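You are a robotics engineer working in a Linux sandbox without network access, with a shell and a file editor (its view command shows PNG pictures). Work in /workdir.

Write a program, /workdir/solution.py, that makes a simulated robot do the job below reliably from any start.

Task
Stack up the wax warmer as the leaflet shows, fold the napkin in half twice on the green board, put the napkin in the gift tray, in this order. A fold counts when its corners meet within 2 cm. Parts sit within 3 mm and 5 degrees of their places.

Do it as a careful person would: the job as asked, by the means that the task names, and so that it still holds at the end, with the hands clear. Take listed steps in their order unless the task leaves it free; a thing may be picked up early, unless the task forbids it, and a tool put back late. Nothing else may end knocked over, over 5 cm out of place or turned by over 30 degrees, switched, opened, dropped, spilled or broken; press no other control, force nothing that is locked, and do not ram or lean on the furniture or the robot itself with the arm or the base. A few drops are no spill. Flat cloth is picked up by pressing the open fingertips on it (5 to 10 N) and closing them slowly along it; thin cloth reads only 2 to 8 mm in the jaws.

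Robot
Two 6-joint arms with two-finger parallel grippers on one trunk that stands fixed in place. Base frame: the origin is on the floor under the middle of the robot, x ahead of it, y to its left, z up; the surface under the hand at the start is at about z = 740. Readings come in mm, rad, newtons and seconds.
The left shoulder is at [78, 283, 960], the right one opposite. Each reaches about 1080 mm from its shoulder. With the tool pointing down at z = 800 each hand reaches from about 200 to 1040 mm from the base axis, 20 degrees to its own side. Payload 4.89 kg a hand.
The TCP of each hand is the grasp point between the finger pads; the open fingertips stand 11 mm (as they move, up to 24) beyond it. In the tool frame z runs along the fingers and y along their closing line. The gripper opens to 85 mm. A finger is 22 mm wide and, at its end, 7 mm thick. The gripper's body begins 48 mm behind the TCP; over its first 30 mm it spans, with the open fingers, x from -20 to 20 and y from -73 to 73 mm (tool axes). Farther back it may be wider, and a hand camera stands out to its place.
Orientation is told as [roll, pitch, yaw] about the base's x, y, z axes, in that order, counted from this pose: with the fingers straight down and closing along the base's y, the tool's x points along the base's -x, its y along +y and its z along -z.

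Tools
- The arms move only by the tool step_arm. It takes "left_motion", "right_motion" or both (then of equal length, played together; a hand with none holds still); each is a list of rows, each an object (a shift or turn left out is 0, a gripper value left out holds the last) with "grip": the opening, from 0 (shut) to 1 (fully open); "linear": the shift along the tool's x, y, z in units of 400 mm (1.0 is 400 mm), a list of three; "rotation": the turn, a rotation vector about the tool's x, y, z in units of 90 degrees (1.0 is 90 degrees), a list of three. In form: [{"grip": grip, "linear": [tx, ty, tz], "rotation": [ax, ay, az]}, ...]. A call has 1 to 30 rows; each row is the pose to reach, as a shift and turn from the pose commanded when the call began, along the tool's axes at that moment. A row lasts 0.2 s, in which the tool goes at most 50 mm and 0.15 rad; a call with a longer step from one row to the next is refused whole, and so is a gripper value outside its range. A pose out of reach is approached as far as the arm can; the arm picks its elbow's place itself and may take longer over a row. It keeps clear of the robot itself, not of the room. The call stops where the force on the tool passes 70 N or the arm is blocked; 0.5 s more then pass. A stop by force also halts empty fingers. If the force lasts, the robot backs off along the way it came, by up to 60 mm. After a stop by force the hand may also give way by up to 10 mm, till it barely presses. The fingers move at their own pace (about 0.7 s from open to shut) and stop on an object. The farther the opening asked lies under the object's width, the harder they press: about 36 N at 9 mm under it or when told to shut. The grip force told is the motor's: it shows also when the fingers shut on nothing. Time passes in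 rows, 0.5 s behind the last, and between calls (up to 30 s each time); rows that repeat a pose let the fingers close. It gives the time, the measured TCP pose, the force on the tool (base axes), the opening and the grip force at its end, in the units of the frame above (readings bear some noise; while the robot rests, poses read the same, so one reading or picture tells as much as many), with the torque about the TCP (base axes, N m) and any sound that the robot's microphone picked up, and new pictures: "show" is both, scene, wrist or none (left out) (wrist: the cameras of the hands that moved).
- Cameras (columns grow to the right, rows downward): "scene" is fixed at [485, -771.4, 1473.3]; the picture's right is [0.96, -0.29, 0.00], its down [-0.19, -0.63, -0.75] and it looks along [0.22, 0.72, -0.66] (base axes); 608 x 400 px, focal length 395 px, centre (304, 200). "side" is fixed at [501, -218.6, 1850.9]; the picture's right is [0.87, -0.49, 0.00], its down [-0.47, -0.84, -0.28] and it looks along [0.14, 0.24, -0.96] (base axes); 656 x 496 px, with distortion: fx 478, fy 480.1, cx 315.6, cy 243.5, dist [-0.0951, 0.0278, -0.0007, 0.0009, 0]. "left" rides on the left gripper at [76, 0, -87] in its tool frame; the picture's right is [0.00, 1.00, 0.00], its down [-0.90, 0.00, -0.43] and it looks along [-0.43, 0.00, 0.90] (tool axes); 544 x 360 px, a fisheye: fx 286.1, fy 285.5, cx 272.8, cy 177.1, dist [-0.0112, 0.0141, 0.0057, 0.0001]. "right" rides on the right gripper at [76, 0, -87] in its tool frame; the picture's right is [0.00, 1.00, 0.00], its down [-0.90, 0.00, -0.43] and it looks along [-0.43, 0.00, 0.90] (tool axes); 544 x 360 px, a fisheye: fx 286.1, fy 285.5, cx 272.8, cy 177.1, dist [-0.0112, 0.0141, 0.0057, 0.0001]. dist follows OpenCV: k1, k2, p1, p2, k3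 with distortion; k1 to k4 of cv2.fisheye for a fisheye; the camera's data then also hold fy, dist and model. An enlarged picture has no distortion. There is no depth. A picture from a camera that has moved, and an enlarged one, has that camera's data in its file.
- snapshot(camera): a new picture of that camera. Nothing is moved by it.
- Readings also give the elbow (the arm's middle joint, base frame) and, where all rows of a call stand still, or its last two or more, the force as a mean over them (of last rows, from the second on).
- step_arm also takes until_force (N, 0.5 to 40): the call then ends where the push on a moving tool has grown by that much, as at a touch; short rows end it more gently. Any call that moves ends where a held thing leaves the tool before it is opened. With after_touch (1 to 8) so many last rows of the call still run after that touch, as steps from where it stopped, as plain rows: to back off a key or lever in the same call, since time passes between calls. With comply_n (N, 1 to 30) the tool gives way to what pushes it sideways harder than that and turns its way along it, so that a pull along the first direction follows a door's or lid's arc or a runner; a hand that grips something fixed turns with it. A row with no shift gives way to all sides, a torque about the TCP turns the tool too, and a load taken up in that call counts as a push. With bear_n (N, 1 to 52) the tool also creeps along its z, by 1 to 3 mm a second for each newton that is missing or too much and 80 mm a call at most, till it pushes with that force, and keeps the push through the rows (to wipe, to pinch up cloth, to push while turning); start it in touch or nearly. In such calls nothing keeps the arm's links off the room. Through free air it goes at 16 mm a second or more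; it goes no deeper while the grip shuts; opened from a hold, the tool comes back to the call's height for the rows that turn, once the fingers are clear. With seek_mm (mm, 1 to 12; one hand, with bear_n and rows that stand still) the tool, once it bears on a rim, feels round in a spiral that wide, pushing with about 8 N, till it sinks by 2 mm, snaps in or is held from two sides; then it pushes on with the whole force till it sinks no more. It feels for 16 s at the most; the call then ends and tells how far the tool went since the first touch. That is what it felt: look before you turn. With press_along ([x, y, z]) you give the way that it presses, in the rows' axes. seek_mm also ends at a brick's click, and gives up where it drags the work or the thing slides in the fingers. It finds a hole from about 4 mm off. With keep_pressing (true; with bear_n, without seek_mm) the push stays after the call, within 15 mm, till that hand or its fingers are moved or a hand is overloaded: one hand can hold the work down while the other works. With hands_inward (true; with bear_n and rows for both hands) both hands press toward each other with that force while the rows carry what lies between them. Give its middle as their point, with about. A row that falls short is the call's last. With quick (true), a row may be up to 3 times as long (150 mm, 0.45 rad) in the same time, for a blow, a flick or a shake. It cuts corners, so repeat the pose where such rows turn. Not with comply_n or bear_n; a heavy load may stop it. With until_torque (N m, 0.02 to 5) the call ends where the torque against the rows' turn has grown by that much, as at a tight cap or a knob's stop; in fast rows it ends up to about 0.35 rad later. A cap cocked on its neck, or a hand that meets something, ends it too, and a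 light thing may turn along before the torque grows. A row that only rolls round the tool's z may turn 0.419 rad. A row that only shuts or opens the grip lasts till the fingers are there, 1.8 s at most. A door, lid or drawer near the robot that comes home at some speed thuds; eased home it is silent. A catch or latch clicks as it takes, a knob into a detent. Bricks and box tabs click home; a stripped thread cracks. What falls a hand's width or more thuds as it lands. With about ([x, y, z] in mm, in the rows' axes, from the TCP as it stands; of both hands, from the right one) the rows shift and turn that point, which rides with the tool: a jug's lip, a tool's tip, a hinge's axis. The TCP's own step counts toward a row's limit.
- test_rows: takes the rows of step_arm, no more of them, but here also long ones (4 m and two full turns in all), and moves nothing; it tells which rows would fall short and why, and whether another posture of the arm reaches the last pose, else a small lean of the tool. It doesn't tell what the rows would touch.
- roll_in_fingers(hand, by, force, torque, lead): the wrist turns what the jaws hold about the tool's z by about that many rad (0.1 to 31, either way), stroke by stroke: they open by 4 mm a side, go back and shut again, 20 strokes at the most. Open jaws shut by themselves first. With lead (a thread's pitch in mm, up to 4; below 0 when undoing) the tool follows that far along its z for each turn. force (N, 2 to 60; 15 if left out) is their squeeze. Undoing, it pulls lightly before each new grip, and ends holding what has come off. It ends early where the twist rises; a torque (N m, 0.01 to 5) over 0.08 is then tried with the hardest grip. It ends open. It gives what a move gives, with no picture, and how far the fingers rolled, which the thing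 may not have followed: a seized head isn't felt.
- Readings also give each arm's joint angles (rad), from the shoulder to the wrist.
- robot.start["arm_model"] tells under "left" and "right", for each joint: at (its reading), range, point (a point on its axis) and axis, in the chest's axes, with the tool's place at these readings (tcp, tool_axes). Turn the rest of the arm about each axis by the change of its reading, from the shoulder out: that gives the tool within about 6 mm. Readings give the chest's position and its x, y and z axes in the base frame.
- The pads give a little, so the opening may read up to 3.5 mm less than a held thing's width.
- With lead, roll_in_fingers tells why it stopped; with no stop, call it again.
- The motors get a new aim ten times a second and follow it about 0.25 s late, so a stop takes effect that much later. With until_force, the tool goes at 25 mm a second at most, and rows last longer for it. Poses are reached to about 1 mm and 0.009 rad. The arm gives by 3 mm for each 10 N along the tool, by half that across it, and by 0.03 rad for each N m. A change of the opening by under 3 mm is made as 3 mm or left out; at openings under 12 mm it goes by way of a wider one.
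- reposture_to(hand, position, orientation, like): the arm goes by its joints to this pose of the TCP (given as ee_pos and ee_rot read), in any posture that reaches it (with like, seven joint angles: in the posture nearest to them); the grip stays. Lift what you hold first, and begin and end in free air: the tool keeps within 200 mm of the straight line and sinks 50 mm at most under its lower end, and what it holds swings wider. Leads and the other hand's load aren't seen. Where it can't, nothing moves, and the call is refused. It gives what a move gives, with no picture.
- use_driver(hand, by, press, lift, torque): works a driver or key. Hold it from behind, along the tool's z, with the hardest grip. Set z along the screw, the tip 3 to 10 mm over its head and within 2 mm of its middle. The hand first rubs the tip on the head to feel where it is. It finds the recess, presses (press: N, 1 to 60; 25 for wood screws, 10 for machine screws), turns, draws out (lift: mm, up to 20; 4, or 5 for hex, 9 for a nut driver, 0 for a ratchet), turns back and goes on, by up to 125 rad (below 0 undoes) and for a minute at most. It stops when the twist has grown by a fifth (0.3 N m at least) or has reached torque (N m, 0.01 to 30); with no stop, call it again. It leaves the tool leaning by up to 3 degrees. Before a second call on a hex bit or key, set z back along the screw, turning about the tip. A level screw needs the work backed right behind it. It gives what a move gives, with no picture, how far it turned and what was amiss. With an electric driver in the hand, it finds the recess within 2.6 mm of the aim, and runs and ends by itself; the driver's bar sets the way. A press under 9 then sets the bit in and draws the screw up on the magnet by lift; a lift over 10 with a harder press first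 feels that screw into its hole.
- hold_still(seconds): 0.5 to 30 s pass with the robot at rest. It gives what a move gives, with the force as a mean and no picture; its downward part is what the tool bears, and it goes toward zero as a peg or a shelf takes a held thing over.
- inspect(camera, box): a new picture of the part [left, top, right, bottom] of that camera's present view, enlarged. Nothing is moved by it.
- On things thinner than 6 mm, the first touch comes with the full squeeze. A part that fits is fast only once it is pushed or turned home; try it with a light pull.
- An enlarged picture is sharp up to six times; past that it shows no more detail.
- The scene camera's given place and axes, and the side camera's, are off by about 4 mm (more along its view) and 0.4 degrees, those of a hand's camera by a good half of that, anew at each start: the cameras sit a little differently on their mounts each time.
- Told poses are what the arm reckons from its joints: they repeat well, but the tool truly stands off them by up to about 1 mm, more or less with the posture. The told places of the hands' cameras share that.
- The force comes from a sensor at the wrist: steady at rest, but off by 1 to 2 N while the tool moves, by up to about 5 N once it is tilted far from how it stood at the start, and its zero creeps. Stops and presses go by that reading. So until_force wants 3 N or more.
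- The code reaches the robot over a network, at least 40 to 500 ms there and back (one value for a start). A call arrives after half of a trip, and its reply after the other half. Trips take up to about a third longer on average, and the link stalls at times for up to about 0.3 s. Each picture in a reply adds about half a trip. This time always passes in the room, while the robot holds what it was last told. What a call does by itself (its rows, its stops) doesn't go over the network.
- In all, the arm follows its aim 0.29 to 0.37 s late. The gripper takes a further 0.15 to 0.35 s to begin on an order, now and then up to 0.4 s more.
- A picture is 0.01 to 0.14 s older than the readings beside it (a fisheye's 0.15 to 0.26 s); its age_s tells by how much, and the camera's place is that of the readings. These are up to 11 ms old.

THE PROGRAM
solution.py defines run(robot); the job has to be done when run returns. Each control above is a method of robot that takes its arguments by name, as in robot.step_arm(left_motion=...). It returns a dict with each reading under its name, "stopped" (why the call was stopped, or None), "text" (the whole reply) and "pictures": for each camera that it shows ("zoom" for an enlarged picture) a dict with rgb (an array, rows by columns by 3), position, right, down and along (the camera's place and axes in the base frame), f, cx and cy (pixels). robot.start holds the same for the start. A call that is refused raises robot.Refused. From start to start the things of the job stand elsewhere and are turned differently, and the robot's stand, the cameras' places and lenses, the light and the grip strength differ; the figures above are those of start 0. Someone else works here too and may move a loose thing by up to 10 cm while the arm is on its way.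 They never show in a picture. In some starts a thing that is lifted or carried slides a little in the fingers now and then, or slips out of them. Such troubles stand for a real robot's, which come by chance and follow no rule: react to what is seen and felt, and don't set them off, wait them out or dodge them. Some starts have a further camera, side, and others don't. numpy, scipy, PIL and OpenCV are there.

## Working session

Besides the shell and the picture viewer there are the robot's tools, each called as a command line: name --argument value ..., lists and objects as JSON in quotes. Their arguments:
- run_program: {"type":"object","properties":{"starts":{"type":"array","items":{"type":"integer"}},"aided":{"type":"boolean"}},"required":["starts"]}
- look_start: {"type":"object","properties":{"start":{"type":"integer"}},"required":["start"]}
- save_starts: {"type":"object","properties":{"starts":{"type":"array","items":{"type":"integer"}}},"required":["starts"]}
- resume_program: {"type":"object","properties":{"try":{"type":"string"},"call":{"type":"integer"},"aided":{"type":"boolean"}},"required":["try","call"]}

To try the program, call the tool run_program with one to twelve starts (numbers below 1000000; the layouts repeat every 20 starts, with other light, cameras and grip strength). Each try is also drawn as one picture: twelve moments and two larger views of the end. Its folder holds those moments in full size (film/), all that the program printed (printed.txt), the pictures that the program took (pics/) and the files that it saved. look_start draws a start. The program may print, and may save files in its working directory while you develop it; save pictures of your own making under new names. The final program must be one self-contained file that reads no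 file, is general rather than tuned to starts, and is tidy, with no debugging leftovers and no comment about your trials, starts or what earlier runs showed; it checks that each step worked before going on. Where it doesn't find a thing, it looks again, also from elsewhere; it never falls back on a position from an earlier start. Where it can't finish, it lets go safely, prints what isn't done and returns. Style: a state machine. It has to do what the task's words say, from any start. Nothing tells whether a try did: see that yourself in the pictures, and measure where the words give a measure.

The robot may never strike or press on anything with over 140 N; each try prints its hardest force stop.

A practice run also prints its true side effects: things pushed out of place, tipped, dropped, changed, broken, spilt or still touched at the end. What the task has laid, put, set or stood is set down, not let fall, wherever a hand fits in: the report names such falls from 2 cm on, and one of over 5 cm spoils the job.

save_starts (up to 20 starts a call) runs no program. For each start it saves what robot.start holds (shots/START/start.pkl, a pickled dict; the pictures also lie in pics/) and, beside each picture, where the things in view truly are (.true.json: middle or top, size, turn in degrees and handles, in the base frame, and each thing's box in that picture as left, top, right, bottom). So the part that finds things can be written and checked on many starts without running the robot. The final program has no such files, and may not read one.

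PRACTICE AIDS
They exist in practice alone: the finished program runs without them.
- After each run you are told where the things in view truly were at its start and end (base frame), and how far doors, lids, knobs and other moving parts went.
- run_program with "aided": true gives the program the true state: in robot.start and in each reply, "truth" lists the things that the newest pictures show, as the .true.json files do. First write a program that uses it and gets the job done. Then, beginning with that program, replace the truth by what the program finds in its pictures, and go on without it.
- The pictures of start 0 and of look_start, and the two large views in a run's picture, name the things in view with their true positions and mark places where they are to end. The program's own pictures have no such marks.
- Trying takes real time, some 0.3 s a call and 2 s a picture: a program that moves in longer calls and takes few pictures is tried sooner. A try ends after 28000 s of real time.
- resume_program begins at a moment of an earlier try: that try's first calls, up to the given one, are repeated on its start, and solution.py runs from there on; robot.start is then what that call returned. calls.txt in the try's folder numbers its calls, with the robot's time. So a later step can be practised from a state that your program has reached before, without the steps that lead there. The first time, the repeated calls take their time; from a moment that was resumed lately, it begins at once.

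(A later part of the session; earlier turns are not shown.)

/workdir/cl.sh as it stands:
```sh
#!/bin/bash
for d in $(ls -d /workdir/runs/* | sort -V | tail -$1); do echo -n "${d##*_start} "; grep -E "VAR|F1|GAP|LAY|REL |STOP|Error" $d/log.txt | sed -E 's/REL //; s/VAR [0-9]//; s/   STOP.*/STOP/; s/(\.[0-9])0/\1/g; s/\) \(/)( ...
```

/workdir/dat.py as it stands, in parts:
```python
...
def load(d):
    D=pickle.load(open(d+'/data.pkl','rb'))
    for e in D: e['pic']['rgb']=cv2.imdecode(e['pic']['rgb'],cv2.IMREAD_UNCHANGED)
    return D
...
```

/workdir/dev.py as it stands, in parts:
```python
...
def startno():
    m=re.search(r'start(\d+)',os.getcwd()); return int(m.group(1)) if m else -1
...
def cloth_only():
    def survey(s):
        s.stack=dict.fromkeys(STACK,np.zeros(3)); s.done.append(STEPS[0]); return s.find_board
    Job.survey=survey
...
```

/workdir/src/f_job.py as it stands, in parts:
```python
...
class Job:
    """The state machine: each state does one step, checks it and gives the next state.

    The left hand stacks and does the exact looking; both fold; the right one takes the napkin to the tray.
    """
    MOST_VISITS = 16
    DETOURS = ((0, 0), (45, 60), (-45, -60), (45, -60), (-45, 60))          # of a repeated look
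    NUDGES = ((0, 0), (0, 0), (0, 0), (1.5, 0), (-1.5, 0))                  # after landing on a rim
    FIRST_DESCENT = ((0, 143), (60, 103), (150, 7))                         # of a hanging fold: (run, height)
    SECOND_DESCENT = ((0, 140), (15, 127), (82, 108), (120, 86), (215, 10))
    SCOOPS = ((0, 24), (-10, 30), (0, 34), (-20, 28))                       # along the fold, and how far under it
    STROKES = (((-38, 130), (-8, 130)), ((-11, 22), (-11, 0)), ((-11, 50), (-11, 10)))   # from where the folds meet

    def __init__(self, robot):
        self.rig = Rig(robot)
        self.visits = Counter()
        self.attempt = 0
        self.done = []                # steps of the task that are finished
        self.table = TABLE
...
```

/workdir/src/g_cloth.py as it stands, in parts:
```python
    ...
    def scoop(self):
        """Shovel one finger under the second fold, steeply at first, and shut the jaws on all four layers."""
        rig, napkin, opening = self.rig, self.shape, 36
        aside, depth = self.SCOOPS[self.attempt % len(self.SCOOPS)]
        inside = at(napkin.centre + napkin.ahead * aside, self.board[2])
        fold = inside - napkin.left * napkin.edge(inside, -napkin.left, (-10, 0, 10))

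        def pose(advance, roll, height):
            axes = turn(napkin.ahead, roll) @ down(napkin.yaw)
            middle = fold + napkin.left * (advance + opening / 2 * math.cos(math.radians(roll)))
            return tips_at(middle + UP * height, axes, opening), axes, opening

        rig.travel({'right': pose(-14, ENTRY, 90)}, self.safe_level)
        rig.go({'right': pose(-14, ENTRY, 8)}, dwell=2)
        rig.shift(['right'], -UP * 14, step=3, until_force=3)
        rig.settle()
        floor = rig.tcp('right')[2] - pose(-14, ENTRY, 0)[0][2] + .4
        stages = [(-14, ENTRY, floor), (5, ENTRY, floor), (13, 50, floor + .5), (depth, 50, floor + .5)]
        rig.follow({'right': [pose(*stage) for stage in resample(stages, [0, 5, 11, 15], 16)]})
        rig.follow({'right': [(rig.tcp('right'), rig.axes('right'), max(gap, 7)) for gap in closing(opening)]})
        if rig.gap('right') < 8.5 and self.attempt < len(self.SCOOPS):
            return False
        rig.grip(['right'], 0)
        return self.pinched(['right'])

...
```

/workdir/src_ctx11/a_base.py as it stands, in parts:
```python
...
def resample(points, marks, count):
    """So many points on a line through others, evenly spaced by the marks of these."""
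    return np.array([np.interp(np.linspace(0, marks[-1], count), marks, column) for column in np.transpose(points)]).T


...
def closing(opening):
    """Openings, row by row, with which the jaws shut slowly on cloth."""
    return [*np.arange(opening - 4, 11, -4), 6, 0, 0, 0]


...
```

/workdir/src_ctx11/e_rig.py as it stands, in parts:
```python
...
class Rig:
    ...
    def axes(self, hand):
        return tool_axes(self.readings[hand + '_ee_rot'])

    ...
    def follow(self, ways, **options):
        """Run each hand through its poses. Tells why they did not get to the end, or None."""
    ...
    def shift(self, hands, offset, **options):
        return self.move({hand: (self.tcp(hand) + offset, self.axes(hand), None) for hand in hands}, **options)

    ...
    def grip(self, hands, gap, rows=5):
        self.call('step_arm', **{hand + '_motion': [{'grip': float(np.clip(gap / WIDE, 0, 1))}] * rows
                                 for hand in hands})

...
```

run_program --starts '[1142,1151,1153,1154,1157,1144,1149,1156]' --aided true

```text
start 1142: the program ran to its end; ended at 394 s after 183 calls; force stops 0; side effects: none; picture: runs/105_start1142/film.png
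truly, at the start (base frame, mm): warmer foot middle [743.0, 181.0, 750.0], turned 16.0 degrees; tealight cup middle [598.0, 156.0, 749.0], turned 165.0 degrees; tealight middle [848.0, 404.0, 756.0], turned -18.0 degrees; warmer sleeve middle [710.0, 287.0, 775.0], turned -91.0 degrees; copper collar middle [896.0, 222.0, 749.0], turned 101.0 degrees; melting dish middle [928.0, 312.0, 750.0], turned 38.0 degrees; wax tart middle [628.0, 260.0, 748.0], turned 148.0 degrees; pierced dome middle [624.0, 411.0, 760.0], turned 13.0 degrees; napkin middle [749.0, -82.0, 744.0], its own corners [[588.0, 46.0, 745.0], [619.0, -233.0, 745.0], [902.0, -206.0, 745.0], [870.0, 74.0, 745.0]], 100% lying open; green board top [760.0, -70.0, 744.0], turned -90.0 degrees; gift tray top [684.0, -377.0, 745.0], turned -92.0 degrees; gift tray middle [684.0, -377.0, 751.0], turned -92.0 degrees
truly, at the end (base frame, mm): warmer foot middle [743.0, 181.0, 750.0], turned 16.0 degrees; tealight cup middle [598.0, 156.0, 749.0], turned 165.0 degrees; tealight middle [848.0, 404.0, 756.0], turned -18.0 degrees; warmer sleeve middle [710.0, 287.0, 775.0], turned -91.0 degrees; copper collar middle [896.0, 222.0, 749.0], turned 101.0 degrees; melting dish middle [928.0, 312.0, 750.0], turned 38.0 degrees; wax tart middle [628.0, 260.0, 748.0], turned 148.0 degrees; pierced dome middle [624.0, 411.0, 760.0], turned 13.0 degrees; napkin middle [690.0, -380.0, 748.0], its own corners [[628.0, -301.0, 748.0], [632.0, -305.0, 746.0], [641.0, -302.0, 747.0], [637.0, -303.0, 747.0]], 27% lying open; green board top [760.0, -70.0, 744.0], turned -90.0 degrees; gift tray top [684.0, -377.0, 745.0], turned -92.0 degrees; gift tray middle [684.0, -377.0, 751.0], turned -92.0 degrees; wax tablet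 middle [755.0, 670.0, 789.0], turned -82.0 degrees
Done: stack the wax warmer
Done: fold the napkin twice
Done: put the napkin in the gift tray

start 1151: the program ran to its end; ended at 608 s after 283 calls; force stops 0; side effects: none; picture: runs/105_start1151/film.png
truly, at the start (base frame, mm): warmer foot middle [735.0, 266.0, 750.0], turned 47.0 degrees; tealight cup middle [675.0, 430.0, 749.0], turned -20.0 degrees; tealight middle [937.0, 512.0, 756.0], turned 103.0 degrees; warmer sleeve middle [665.0, 515.0, 775.0], turned -119.0 degrees; copper collar middle [874.0, 277.0, 749.0], turned 70.0 degrees; melting dish middle [787.0, 411.0, 750.0], turned -56.0 degrees; wax tart middle [609.0, 394.0, 748.0], turned 169.0 degrees; pierced dome middle [900.0, 426.0, 760.0], turned -139.0 degrees; napkin middle [732.0, 6.0, 744.0], its own corners [[588.0, 154.0, 745.0], [584.0, -128.0, 745.0], [868.0, -137.0, 745.0], [871.0, 145.0, 745.0]], 100% lying open; green board top [760.0, 30.0, 744.0], turned -90.0 degrees; gift tray top [743.0, -293.0, 745.0], turned -94.0 degrees; gift tray middle [743.0, -293.0, 751.0], turned -94.0 degrees
truly, at the end (base frame, mm): warmer foot middle [735.0, 266.0, 750.0], turned 47.0 degrees; tealight cup middle [675.0, 430.0, 749.0], turned -20.0 degrees; tealight middle [937.0, 512.0, 756.0], turned 103.0 degrees; warmer sleeve middle [665.0, 515.0, 775.0], turned -119.0 degrees; copper collar middle [874.0, 277.0, 749.0], turned 70.0 degrees; melting dish middle [787.0, 411.0, 750.0], turned -56.0 degrees; wax tart middle [609.0, 394.0, 748.0], turned 169.0 degrees; pierced dome middle [900.0, 426.0, 760.0], turned -139.0 degrees; napkin middle [739.0, -305.0, 748.0], its own corners [[672.0, -231.0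, 748.0], [675.0, -235.0, 746.0], [682.0, -233.0, 747.0], [681.0, -231.0, 748.0]], 27% lying open; green board top [760.0, 30.0, 744.0], turned -90.0 degrees; gift tray top [743.0, -294.0, 745.0], turned -94.0 degrees; gift tray middle [743.0, -294.0, 751.0], turned -94.0 degrees
Done: stack the wax warmer
Done: fold the napkin twice
Done: put the napkin in the gift tray

start 1153: the program ran to its end; ended at 391 s after 182 calls; force stops 0; side effects: none; picture: runs/105_start1153/film.png
truly, at the start (base frame, mm): warmer foot middle [763.0, 259.0, 750.0], turned -79.0 degrees; tealight cup middle [645.0, 275.0, 749.0], turned 24.0 degrees; tealight middle [970.0, 331.0, 756.0], turned 123.0 degrees; warmer sleeve middle [681.0, 406.0, 775.0], turned -102.0 degrees; copper collar middle [864.0, 216.0, 749.0], turned -91.0 degrees; melting dish middle [862.0, 313.0, 750.0], turned 92.0 degrees; wax tart middle [861.0, 447.0, 748.0], turned 42.0 degrees; pierced dome middle [955.0, 425.0, 760.0], turned 161.0 degrees; napkin middle [736.0, -41.0, 744.0], its own corners [[593.0, 108.0, 745.0], [587.0, -173.0, 745.0], [870.0, -185.0, 745.0], [876.0, 97.0, 745.0]], 100% lying open; green board top [760.0, -20.0, 744.0], turned -90.0 degrees; gift tray top [707.0, -343.0, 745.0], turned -87.0 degrees; gift tray middle [707.0, -343.0, 751.0], turned -87.0 degrees
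truly, at the end (base frame, mm): warmer foot middle [763.0, 259.0, 750.0], turned -79.0 degrees; tealight cup middle [645.0, 275.0, 749.0], turned 24.0 degrees; tealight middle [970.0, 331.0, 756.0], turned 123.0 degrees; warmer sleeve middle [681.0, 406.0, 775.0], turned -102.0 degrees; copper collar middle [864.0, 216.0, 749.0], turned -91.0 degrees; melting dish middle [862.0, 313.0, 750.0], turned 92.0 degrees; wax tart middle [861.0, 447.0, 748.0], turned 42.0 degrees; pierced dome middle [955.0, 425.0, 760.0], turned 161.0 degrees; napkin middle [709.0, -342.0, 748.0], its own corners [[636.0, -276.0, 749.0], [639.0, -278.0, 746.0], [648.0, -273.0, 747.0], [645.0, -274.0, 748.0]], 28% lying open; green board top [760.0, -20.0, 744.0], turned -90.0 degrees; gift tray top [707.0, -343.0, 745.0], turned -87.0 degrees; gift tray middle [707.0, -343.0, 751.0], turned -87.0 degrees
Done: stack the wax warmer
Done: fold the napkin twice
Done: put the napkin in the gift tray

start 1154: the program ran to its end; ended at 521 s after 282 calls; force stops 0; side effects: none; picture: runs/105_start1154/film.png
truly, at the start (base frame, mm): warmer foot middle [737.0, 162.0, 750.0], turned 81.0 degrees; tealight cup middle [613.0, 452.0, 749.0], turned 75.0 degrees; tealight middle [766.0, 309.0, 756.0], turned 24.0 degrees; warmer sleeve middle [699.0, 422.0, 775.0], turned 98.0 degrees; copper collar middle [596.0, 174.0, 749.0], turned -145.0 degrees; melting dish middle [835.0, 428.0, 750.0], turned 110.0 degrees; wax tart middle [662.0, 325.0, 748.0], turned -92.0 degrees; pierced dome middle [852.0, 287.0, 760.0], turned -63.0 degrees; napkin middle [694.0, -66.0, 744.0], its own corners [[545.0, 76.0, 745.0], [551.0, -205.0, 745.0], [835.0, -203.0, 745.0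], [828.0, 78.0, 745.0]], 100% lying open; green board top [710.0, -70.0, 744.0], turned -90.0 degrees; gift tray top [761.0, -380.0, 745.0], turned -94.0 degrees; gift tray middle [761.0, -380.0, 751.0], turned -94.0 degrees; wax tablet middle [705.0, 670.0, 789.0], turned -82.0 degrees
truly, at the end (base frame, mm): warmer foot middle [737.0, 162.0, 750.0], turned 81.0 degrees; tealight cup middle [613.0, 452.0, 749.0], turned 75.0 degrees; tealight middle [766.0, 309.0, 756.0], turned 24.0 degrees; warmer sleeve middle [699.0, 422.0, 775.0], turned 98.0 degrees; copper collar middle [596.0, 174.0, 749.0], turned -145.0 degrees; melting dish middle [835.0, 428.0, 750.0], turned 110.0 degrees; wax tart middle [662.0, 325.0, 748.0], turned -92.0 degrees; pierced dome middle [852.0, 287.0, 760.0], turned -63.0 degrees; napkin middle [765.0, -398.0, 748.0], its own corners [[702.0, -319.0, 748.0], [702.0, -324.0, 746.0], [712.0, -323.0, 747.0], [711.0, -321.0, 748.0]], 27% lying open; green board top [710.0, -70.0, 744.0], turned -90.0 degrees; gift tray top [761.0, -385.0, 745.0], turned -95.0 degrees; gift tray middle [761.0, -385.0, 751.0], turned -95.0 degrees; wax tablet middle [705.0, 670.0, 789.0], turned -82.0 degrees; folded class t-shirt middle [752.0, 677.0, 771.0], turned -89.0 degrees; folded class t-shirt middle [744.0, 669.0, 750.0], turned -91.0 degrees
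Done: stack the wax warmer
Done: fold the napkin twice
Done: put the napkin in the gift tray

start 1157: the program ran to its end; ended at 352 s after 182 calls; force stops 0; side effects: none; picture: runs/105_start1157/film.png
truly, at the start (base frame, mm): warmer foot middle [834.0, 193.0, 750.0], turned -96.0 degrees; tealight cup middle [598.0, 283.0, 749.0], turned 113.0 degrees; tealight middle [724.0, 201.0, 756.0], turned -142.0 degrees; warmer sleeve middle [611.0, 173.0, 775.0], turned 175.0 degrees; copper collar middle [962.0, 352.0, 749.0], turned -81.0 degrees; melting dish middle [794.0, 298.0, 750.0], turned -67.0 degrees; wax tart middle [789.0, 382.0, 748.0], turned 87.0 degrees; pierced dome middle [702.0, 450.0, 760.0], turned -52.0 degrees; napkin middle [769.0, -88.0, 744.0], its own corners [[640.0, 73.0, 745.0], [609.0, -206.0, 745.0], [890.0, -242.0, 745.0], [921.0, 38.0, 745.0]], 100% lying open; green board top [760.0, -70.0, 744.0], turned -90.0 degrees; gift tray top [686.0, -404.0, 745.0], turned -90.0 degrees; gift tray middle [686.0, -404.0, 751.0], turned -90.0 degrees
truly, at the end (base frame, mm): warmer foot middle [834.0, 193.0, 750.0], turned -96.0 degrees; tealight cup middle [598.0, 283.0, 749.0], turned 113.0 degrees; tealight middle [724.0, 201.0, 756.0], turned -142.0 degrees; warmer sleeve middle [611.0, 173.0, 775.0], turned 175.0 degrees; copper collar middle [962.0, 352.0, 749.0], turned -81.0 degrees; melting dish middle [794.0, 298.0, 750.0], turned -67.0 degrees; wax tart middle [789.0, 382.0, 748.0], turned 87.0 degrees; pierced dome middle [702.0, 450.0, 760.0], turned -52.0 degrees; napkin middle [698.0, -406.0, 748.0], its own corners [[636.0, -328.0, 749.0], [640.0, -330.0, 746.0], [648.0, -329.0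, 746.0], [646.0, -328.0, 747.0]], 28% lying open; green board top [760.0, -70.0, 744.0], turned -90.0 degrees; gift tray top [686.0, -404.0, 745.0], turned -90.0 degrees; gift tray middle [686.0, -404.0, 751.0], turned -90.0 degrees; wax tablet middle [755.0, 670.0, 789.0], turned -82.0 degrees
Done: stack the wax warmer
Done: fold the napkin twice
Done: put the napkin in the gift tray

start 1144: the program ran to its end; ended at 615 s after 283 calls; force stops 0; side effects: none; picture: runs/105_start1144/film.png
truly, at the start (base frame, mm): warmer foot middle [710.0, 198.0, 750.0], turned -101.0 degrees; tealight cup middle [586.0, 279.0, 749.0], turned 157.0 degrees; tealight middle [853.0, 237.0, 756.0], turned 144.0 degrees; warmer sleeve middle [808.0, 434.0, 775.0], turned -10.0 degrees; copper collar middle [771.0, 308.0, 749.0], turned -12.0 degrees; melting dish middle [863.0, 341.0, 750.0], turned 36.0 degrees; wax tart middle [526.0, 217.0, 748.0], turned 88.0 degrees; pierced dome middle [598.0, 404.0, 760.0], turned 116.0 degrees; napkin middle [735.0, -79.0, 744.0], its own corners [[593.0, 70.0, 745.0], [585.0, -211.0, 745.0], [869.0, -223.0, 745.0], [876.0, 58.0, 745.0]], 100% lying open; green board top [710.0, -70.0, 744.0], turned -90.0 degrees; gift tray top [743.0, -371.0, 745.0], turned -91.0 degrees; wax tablet middle [705.0, 670.0, 789.0], turned -82.0 degrees; gift tray middle [743.0, -371.0, 751.0], turned -91.0 degrees; folded class t-shirt middle [752.0, 677.0, 771.0], turned -89.0 degrees; folded class t-shirt middle [744.0, 669.0, 750.0], turned -91.0 degrees
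truly, at the end (base frame, mm): warmer foot middle [710.0, 198.0, 750.0], turned -101.0 degrees; tealight cup middle [586.0, 279.0, 749.0], turned 157.0 degrees; tealight middle [853.0, 237.0, 756.0], turned 144.0 degrees; warmer sleeve middle [808.0, 434.0, 775.0], turned -10.0 degrees; copper collar middle [771.0, 308.0, 749.0], turned -12.0 degrees; melting dish middle [863.0, 341.0, 750.0], turned 36.0 degrees; wax tart middle [526.0, 217.0, 748.0], turned 88.0 degrees; pierced dome middle [598.0, 404.0, 760.0], turned 116.0 degrees; napkin middle [748.0, -384.0, 748.0], its own corners [[679.0, -311.0, 748.0], [682.0, -315.0, 746.0], [691.0, -312.0, 747.0], [687.0, -311.0, 748.0]], 28% lying open; green board top [710.0, -70.0, 744.0], turned -90.0 degrees; gift tray top [743.0, -372.0, 745.0], turned -91.0 degrees; gift tray middle [743.0, -372.0, 751.0], turned -91.0 degrees; wax tablet middle [705.0, 670.0, 789.0], turned -82.0 degrees; folded class t-shirt middle [752.0, 677.0, 771.0], turned -89.0 degrees; folded class t-shirt middle [744.0, 669.0, 750.0], turned -91.0 degrees
Done: stack the wax warmer
Done: fold the napkin twice
Done: put the napkin in the gift tray

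start 1149: the program ran to its end; ended at 390 s after 208 calls; force stops 0; side effects: none; picture: runs/105_start1149/film.png
truly, at the start (base frame, mm): warmer foot middle [758.0, 332.0, 750.0], turned -146.0 degrees; tealight cup middle [597.0, 308.0, 749.0], turned -103.0 degrees; tealight middle [688.0, 456.0, 756.0], turned -16.0 degrees; warmer sleeve middle [623.0, 563.0, 775.0], turned -122.0 degrees; copper collar middle [879.0, 326.0, 749.0], turned 35.0 degrees; melting dish middle [920.0, 452.0, 750.0], turned -92.0 degrees; wax tart middle [628.0, 374.0, 748.0], turned 144.0 degrees; pierced dome middle [803.0, 498.0, 760.0], turned 72.0 degrees; napkin middle [762.0, 63.0, 744.0], its own corners [[623.0, 215.0, 745.0], [610.0, -66.0, 745.0], [893.0, -84.0, 745.0], [906.0, 198.0, 745.0]], 100% lying open; green board top [760.0, 80.0, 744.0], turned -90.0 degrees; gift tray top [696.0, -245.0, 745.0], turned -94.0 degrees; gift tray middle [696.0, -245.0, 751.0], turned -94.0 degrees
truly, at the end (base frame, mm): warmer foot middle [758.0, 332.0, 750.0], turned -146.0 degrees; tealight cup middle [597.0, 308.0, 749.0], turned -103.0 degrees; tealight middle [688.0, 456.0, 756.0], turned -16.0 degrees; warmer sleeve middle [623.0, 563.0, 775.0], turned -122.0 degrees; copper collar middle [879.0, 326.0, 749.0], turned 35.0 degrees; melting dish middle [920.0, 452.0, 750.0], turned -92.0 degrees; wax tart middle [628.0, 374.0, 748.0], turned 144.0 degrees; pierced dome middle [803.0, 498.0, 760.0], turned 72.0 degrees; napkin middle [705.0, -252.0, 748.0], its own corners [[639.0, -177.0, 748.0], [648.0, -173.0, 746.0], [657.0, -173.0, 747.0], [653.0, -175.0, 748.0]], 28% lying open; green board top [760.0, 80.0, 744.0], turned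 -90.0 degrees; gift tray top [696.0, -245.0, 745.0], turned -94.0 degrees; gift tray middle [696.0, -245.0, 751.0], turned -94.0 degrees
Done: stack the wax warmer
Done: fold the napkin twice
Done: put the napkin in the gift tray

start 1156: the program ran to its end; ended at 533 s after 283 calls; force stops 0; side effects: none; picture: runs/105_start1156/film.png
truly, at the start (base frame, mm): warmer foot middle [668.0, 347.0, 750.0], turned -86.0 degrees; tealight cup middle [579.0, 318.0, 749.0], turned 88.0 degrees; tealight middle [921.0, 334.0, 756.0], turned -96.0 degrees; warmer sleeve middle [734.0, 468.0, 775.0], turned -57.0 degrees; copper collar middle [832.0, 344.0, 749.0], turned -3.0 degrees; melting dish middle [836.0, 455.0, 750.0], turned -35.0 degrees; wax tart middle [626.0, 496.0, 748.0], turned -145.0 degrees; pierced dome middle [692.0, 604.0, 760.0], turned 0.0 degrees; napkin middle [702.0, 68.0, 744.0], its own corners [[565.0, 222.0, 745.0], [548.0, -59.0, 745.0], [831.0, -81.0, 745.0], [848.0, 200.0, 745.0]], 100% lying open; green board top [710.0, 80.0, 744.0], turned -90.0 degrees; gift tray top [674.0, -230.0, 745.0], turned -86.0 degrees; gift tray middle [674.0, -230.0, 751.0], turned -86.0 degrees
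truly, at the end (base frame, mm): warmer foot middle [668.0, 347.0, 750.0], turned -86.0 degrees; tealight cup middle [579.0, 318.0, 749.0], turned 88.0 degrees; tealight middle [921.0, 334.0, 756.0], turned -96.0 degrees; warmer sleeve middle [734.0, 468.0, 775.0], turned -57.0 degrees; copper collar middle [832.0, 344.0, 749.0], turned -3.0 degrees; melting dish middle [836.0, 455.0, 750.0], turned -35.0 degrees; wax tart middle [626.0, 496.0, 748.0], turned -145.0 degrees; pierced dome middle [692.0, 604.0, 760.0], turned 0.0 degrees; napkin middle [676.0, -240.0, 748.0], its own corners [[602.0, -173.0, 748.0], [607.0, -176.0, 746.0], [616.0, -171.0, 747.0], [611.0, -172.0, 748.0]], 27% lying open; green board top [710.0, 80.0, 744.0], turned -90.0 degrees; gift tray top [674.0, -230.0, 745.0], turned -86.0 degrees; gift tray middle [674.0, -230.0, 751.0], turned -86.0 degrees
Done: stack the wax warmer
Done: fold the napkin twice
Done: put the napkin in the gift tray
```

```bash
cd /workdir; bash cl.sh 8 500
```

```text
1142 g2.0 2.0|F1 (-4,2)(-1,2)|g2.4 5.2|(-9,0)(9,-3)(-1,-14)=18|(-7,0)(5,0)(-6,-10)=15|g11.6|x (-8,0)(4,0)(-6,-10)=14|T(-9,2)(4,1)(-5,-2)=13|T(-9,2)(4,1)(-5,-2)=13|
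1144 g2.0 2.0|F1 (-6,3)(-1,2)|g4.8 5.6|(-11,-1)(6,-3)(-5,-13)=17|(-9,0)(4,0)(-8,-9)=15|g6.8|x (-10,0)(3,0)(-9,-9)=15|(-10,0)(3,0)(-9,-9)=15|g7.2|x (-9,1)(4,-1)(-8,-10)=15|(-9,0)(4,-1)(-8,-10)=15|g6.0|x (-10,1)(3,-1)(-9,-10)=15|(-10,0)(3,-1)(-9,-10)=15|g5.2|x (-10,1)(3,-1)(-9,-9)=14|(-10,2)(3,-1)(-9,-8)=14|g2.8|x (-10,2)(3,-1)(-9,-9)=14|T(-8,0)(4,-1)(-5,-4)=12|T(-8,0)(4,-1)(-5,-4)=12|
1149 g2.1 2.1|F1 (-7,3)(-2,2)|g2.3 6.8|(-12,-2)(8,-4)(-2,-12)=20|(-10,-2)(6,-1)(-5,-9)=16|g7.5|x (-18,-9)(5,0)(-5,-8)=25|(-18,-9)(6,0)(-4,-8)=26|g12.0|x (-18,-7)(5,0)(-5,-7)=24|T(-14,-2)(4,2)(-5,2)=18|T(-14,-2)(4,2)(-5,2)=18|
1151 g1.9 1.9|F1 (-4,3)(0,3)|g2.4 5.3|(-10,-2)(5,-7)(-4,-15)=16|(-8,0)(1,-3)(-9,-10)=13|g7.2|x (-8,1)(1,-2)(-8,-10)=13|(-8,0)(1,-2)(-8,-10)=13|g6.7|x (-8,0)(1,-3)(-9,-10)=13|(-8,0)(1,-3)(-9,-10)=13|g7.2|x (-8,1)(1,-2)(-8,-9)=12|(-8,1)(1,-2)(-8,-10)=13|g7.2|x (-8,1)(1,-3)(-9,-10)=13|(-8,1)(1,-2)(-9,-9)=13|g2.9|x (-8,2)(1,-2)(-9,-10)=13|T(-9,0)(1,-2)(-6,-4)=10|T(-9,0)(1,-2)(-6,-4)=10|
1153 g2.1 2.1|F1 (-6,2)(0,3)|g3.9 4.7|(-12,-3)(6,-2)(-5,-12)=18|(-10,-1)(3,1)(-8,-9)=15|g8.3|x (-10,-1)(3,0)(-8,-9)=14|T(-9,-2)(3,1)(-6,-4)=12|T(-9,-2)(3,1)(-6,-4)=12|
1154 g2.0 2.0|F1 (-4,2)(-1,3)|g2.9 4.0|(-14,-2)(2,-4)(-8,-13)=16|(-9,0)(1,-2)(-11,-9)=14|g7.2|x (-10,0)(0,-3)(-11,-10)=15|(-10,1)(0,-2)(-11,-9)=14|g4.8|x (-10,2)(0,-2)(-11,-9)=14|(-10,1)(0,-2)(-11,-9)=14|g5.2|x (-10,1)(1,-3)(-11,-10)=15|(-10,1)(1,-2)(-11,-9)=14|g6.4|x (-10,2)(0,-2)(-11,-9)=14|(-10,2)(0,-2)(-11,-8)=14|g3.2|x (-11,2)(0,-3)(-12,-9)=15|T(-9,2)(1,-2)(-9,-3)=11|T(-9,2)(1,-2)(-9,-3)=11|
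1156 g2.0 2.0|F1 (-5,2)(-1,2)|g2.3 6.4|(-11,-3)(8,-3)(-3,-14)=19|(-9,-1)(5,0)(-7,-8)=14|g6.4|x (-10,-1)(4,-1)(-7,-9)=14|(-9,-1)(5,0)(-6,-8)=14|g6.4|x (-9,-1)(5,-1)(-7,-9)=14|(-9,-1)(5,0)(-7,-8)=14|g7.2|x (-10,-1)(4,-1)(-7,-9)=14|(-9,0)(5,0)(-6,-8)=14|g7.2|x (-10,1)(4,0)(-8,-8)=14|(-10,0)(4,0)(-8,-8)=14|g2.9|x (-10,1)(4,-1)(-8,-8)=14|T(-9,-1)(5,1)(-4,-4)=14|T(-9,-1)(5,1)(-4,-4)=14|
1157 g2.0 2.0|F1 (-8,2)(-1,1)|g2.4 4.1|(-13,-4)(6,-4)(-4,-14)=19|(-10,-2)(3,-1)(-7,-8)=13|g11.2|x (-11,0)(3,0)(-7,-7)=14|T(-10,0)(2,-1)(-6,-2)=12|T(-10,0)(2,-1)(-6,-2)=12|
```

```bash
cd /workdir; cat > t25.py <<'E'
import glob,sys,json,cv2,numpy as np,re
run=sys.argv[1]; ims=[]
for d in sorted(glob.glob('runs/%s_start*'%run)):
    gaps=[l.split()[1] for l in open(d+'/log.txt') if l.startswith('GAP') and len(l.split())==2]; k=0
    for f in sorted(glob.glob(d+'/pics/*_right.png')):
        j=json.load(open(f[:-4]+'.json'))
        if j['position'][2]<880:
            im=cv2.imread(f)[60:330,122:422].copy(); cv2.putText(im,'%s %s'%(d[-4:],gaps[k] if k<len(gaps) else ''),(2,14),0,.55,(0,255,255),1); k+=1
            if k<=int(sys.argv[2]): ims.append(im)
while len(ims)%5: ims.append(0*ims[0])
cv2.imwrite('view/a.png',np.vstack([np.hstack(ims[i:i+5]) for i in range(0,len(ims),5)])); print(len(ims))
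E
python3 t25.py 105 2
```

```text
15
```

View /workdir/view/a.png

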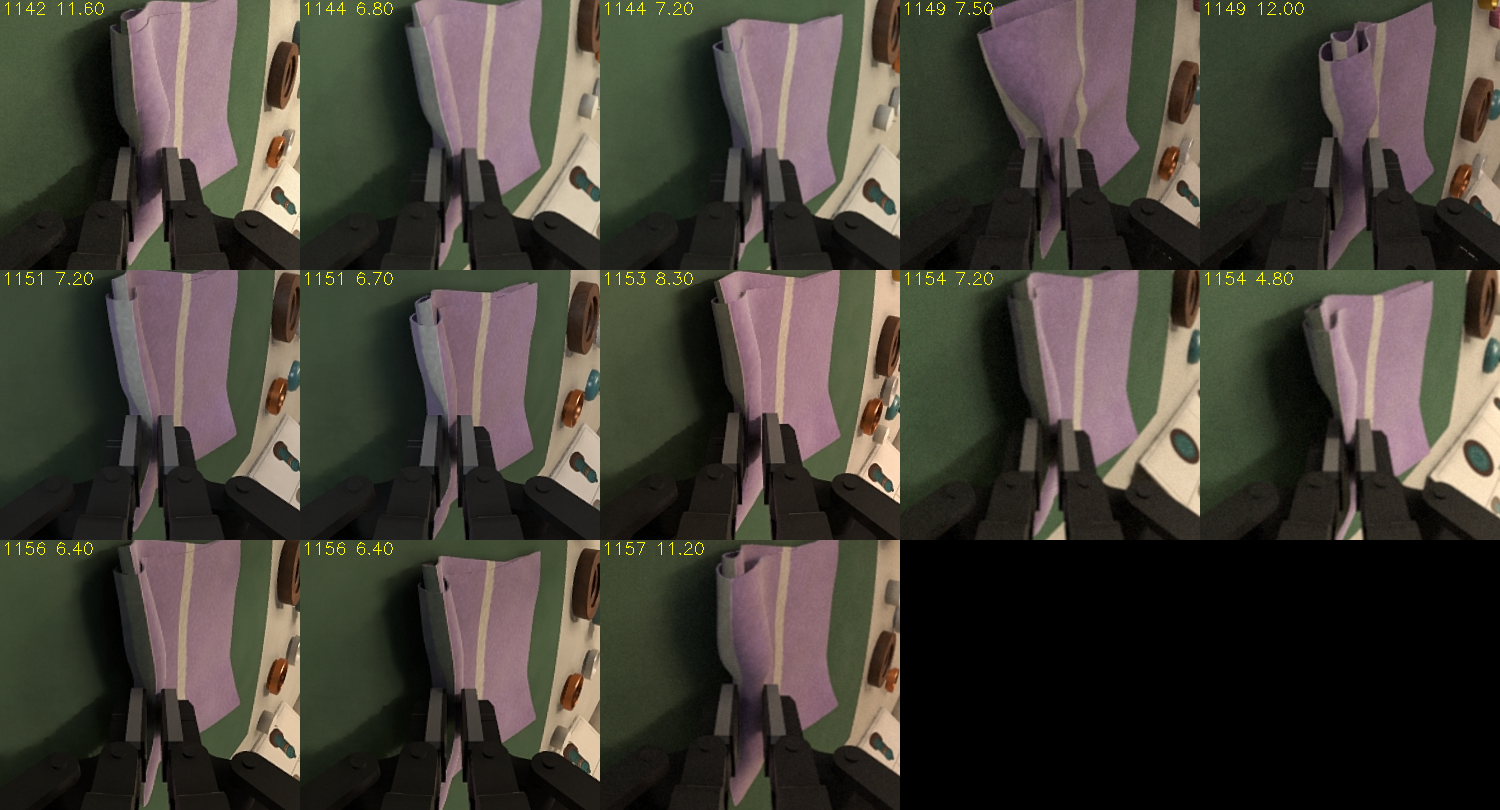

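```bash
cd /workdir; python3 - <<'E'
p='src/g_cloth.py'; s=open(p).read()
def rep(a,b):
    global s
    assert s.count(a)==1,a
    s=s.replace(a,b)
rep('''        stages = [(-14, ENTRY, floor), (5, ENTRY, floor), (13, 50, floor + .5), (depth, 50, floor + .5)]
        rig.follow({'right': [pose(*stage) for stage in resample(stages, [0, 5, 11, 15], 16)]})
        rig.follow({'right': [(rig.tcp('right'), rig.axes('right'), max(gap, 7)) for gap in closing(opening)]})
        if rig.gap('right') < 8.5 and self.attempt < len(self.SCOOPS):
            return False
        rig.grip(['right'], 0)
''','''        stages = [(-14, ENTRY, floor), (7, ENTRY, floor), (15, 50, floor + .5), (depth, 50, floor + .5)]
        rig.follow({'right': [pose(*stage) for stage in resample(stages, [0, 5, 11, 15], 16)]})
        rig.shift(['right'], UP * 12 + napkin.left * 4, step=4)      # where the finger has missed, the jaws shut on air
        rig.follow({'right': [(rig.tcp('right'), rig.axes('right'), gap) for gap in closing(opening)]})
        rig.grip(['right'], 0)
''')
open(p,'w').write(s)
p='src/f_job.py'; s=open(p).read()
rep("SCOOPS = ((0, 24), (-10, 30), (0, 34), (-20, 28))","SCOOPS = ((0, 26), (-10, 30), (0, 34), (-20, 30))")
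open(p,'w').write(s)
E
cat > solution.py <<'E'
import glob,sys
exec(''.join(open(f).read() for f in sorted(glob.glob('/workdir/src/*.py'))))
exec(open('/workdir/dev.py').read())
_s2=Job.scoop
def _s3(s):
    global ENTRY
    ENTRY=50 if s.attempt==0 and startno() in (1151,1154,1142) else 26
    return _s2(s)
Job.scoop=_s3
Job.MOST_VISITS=8; cloth_only()
E
```

```text
(no output)
```

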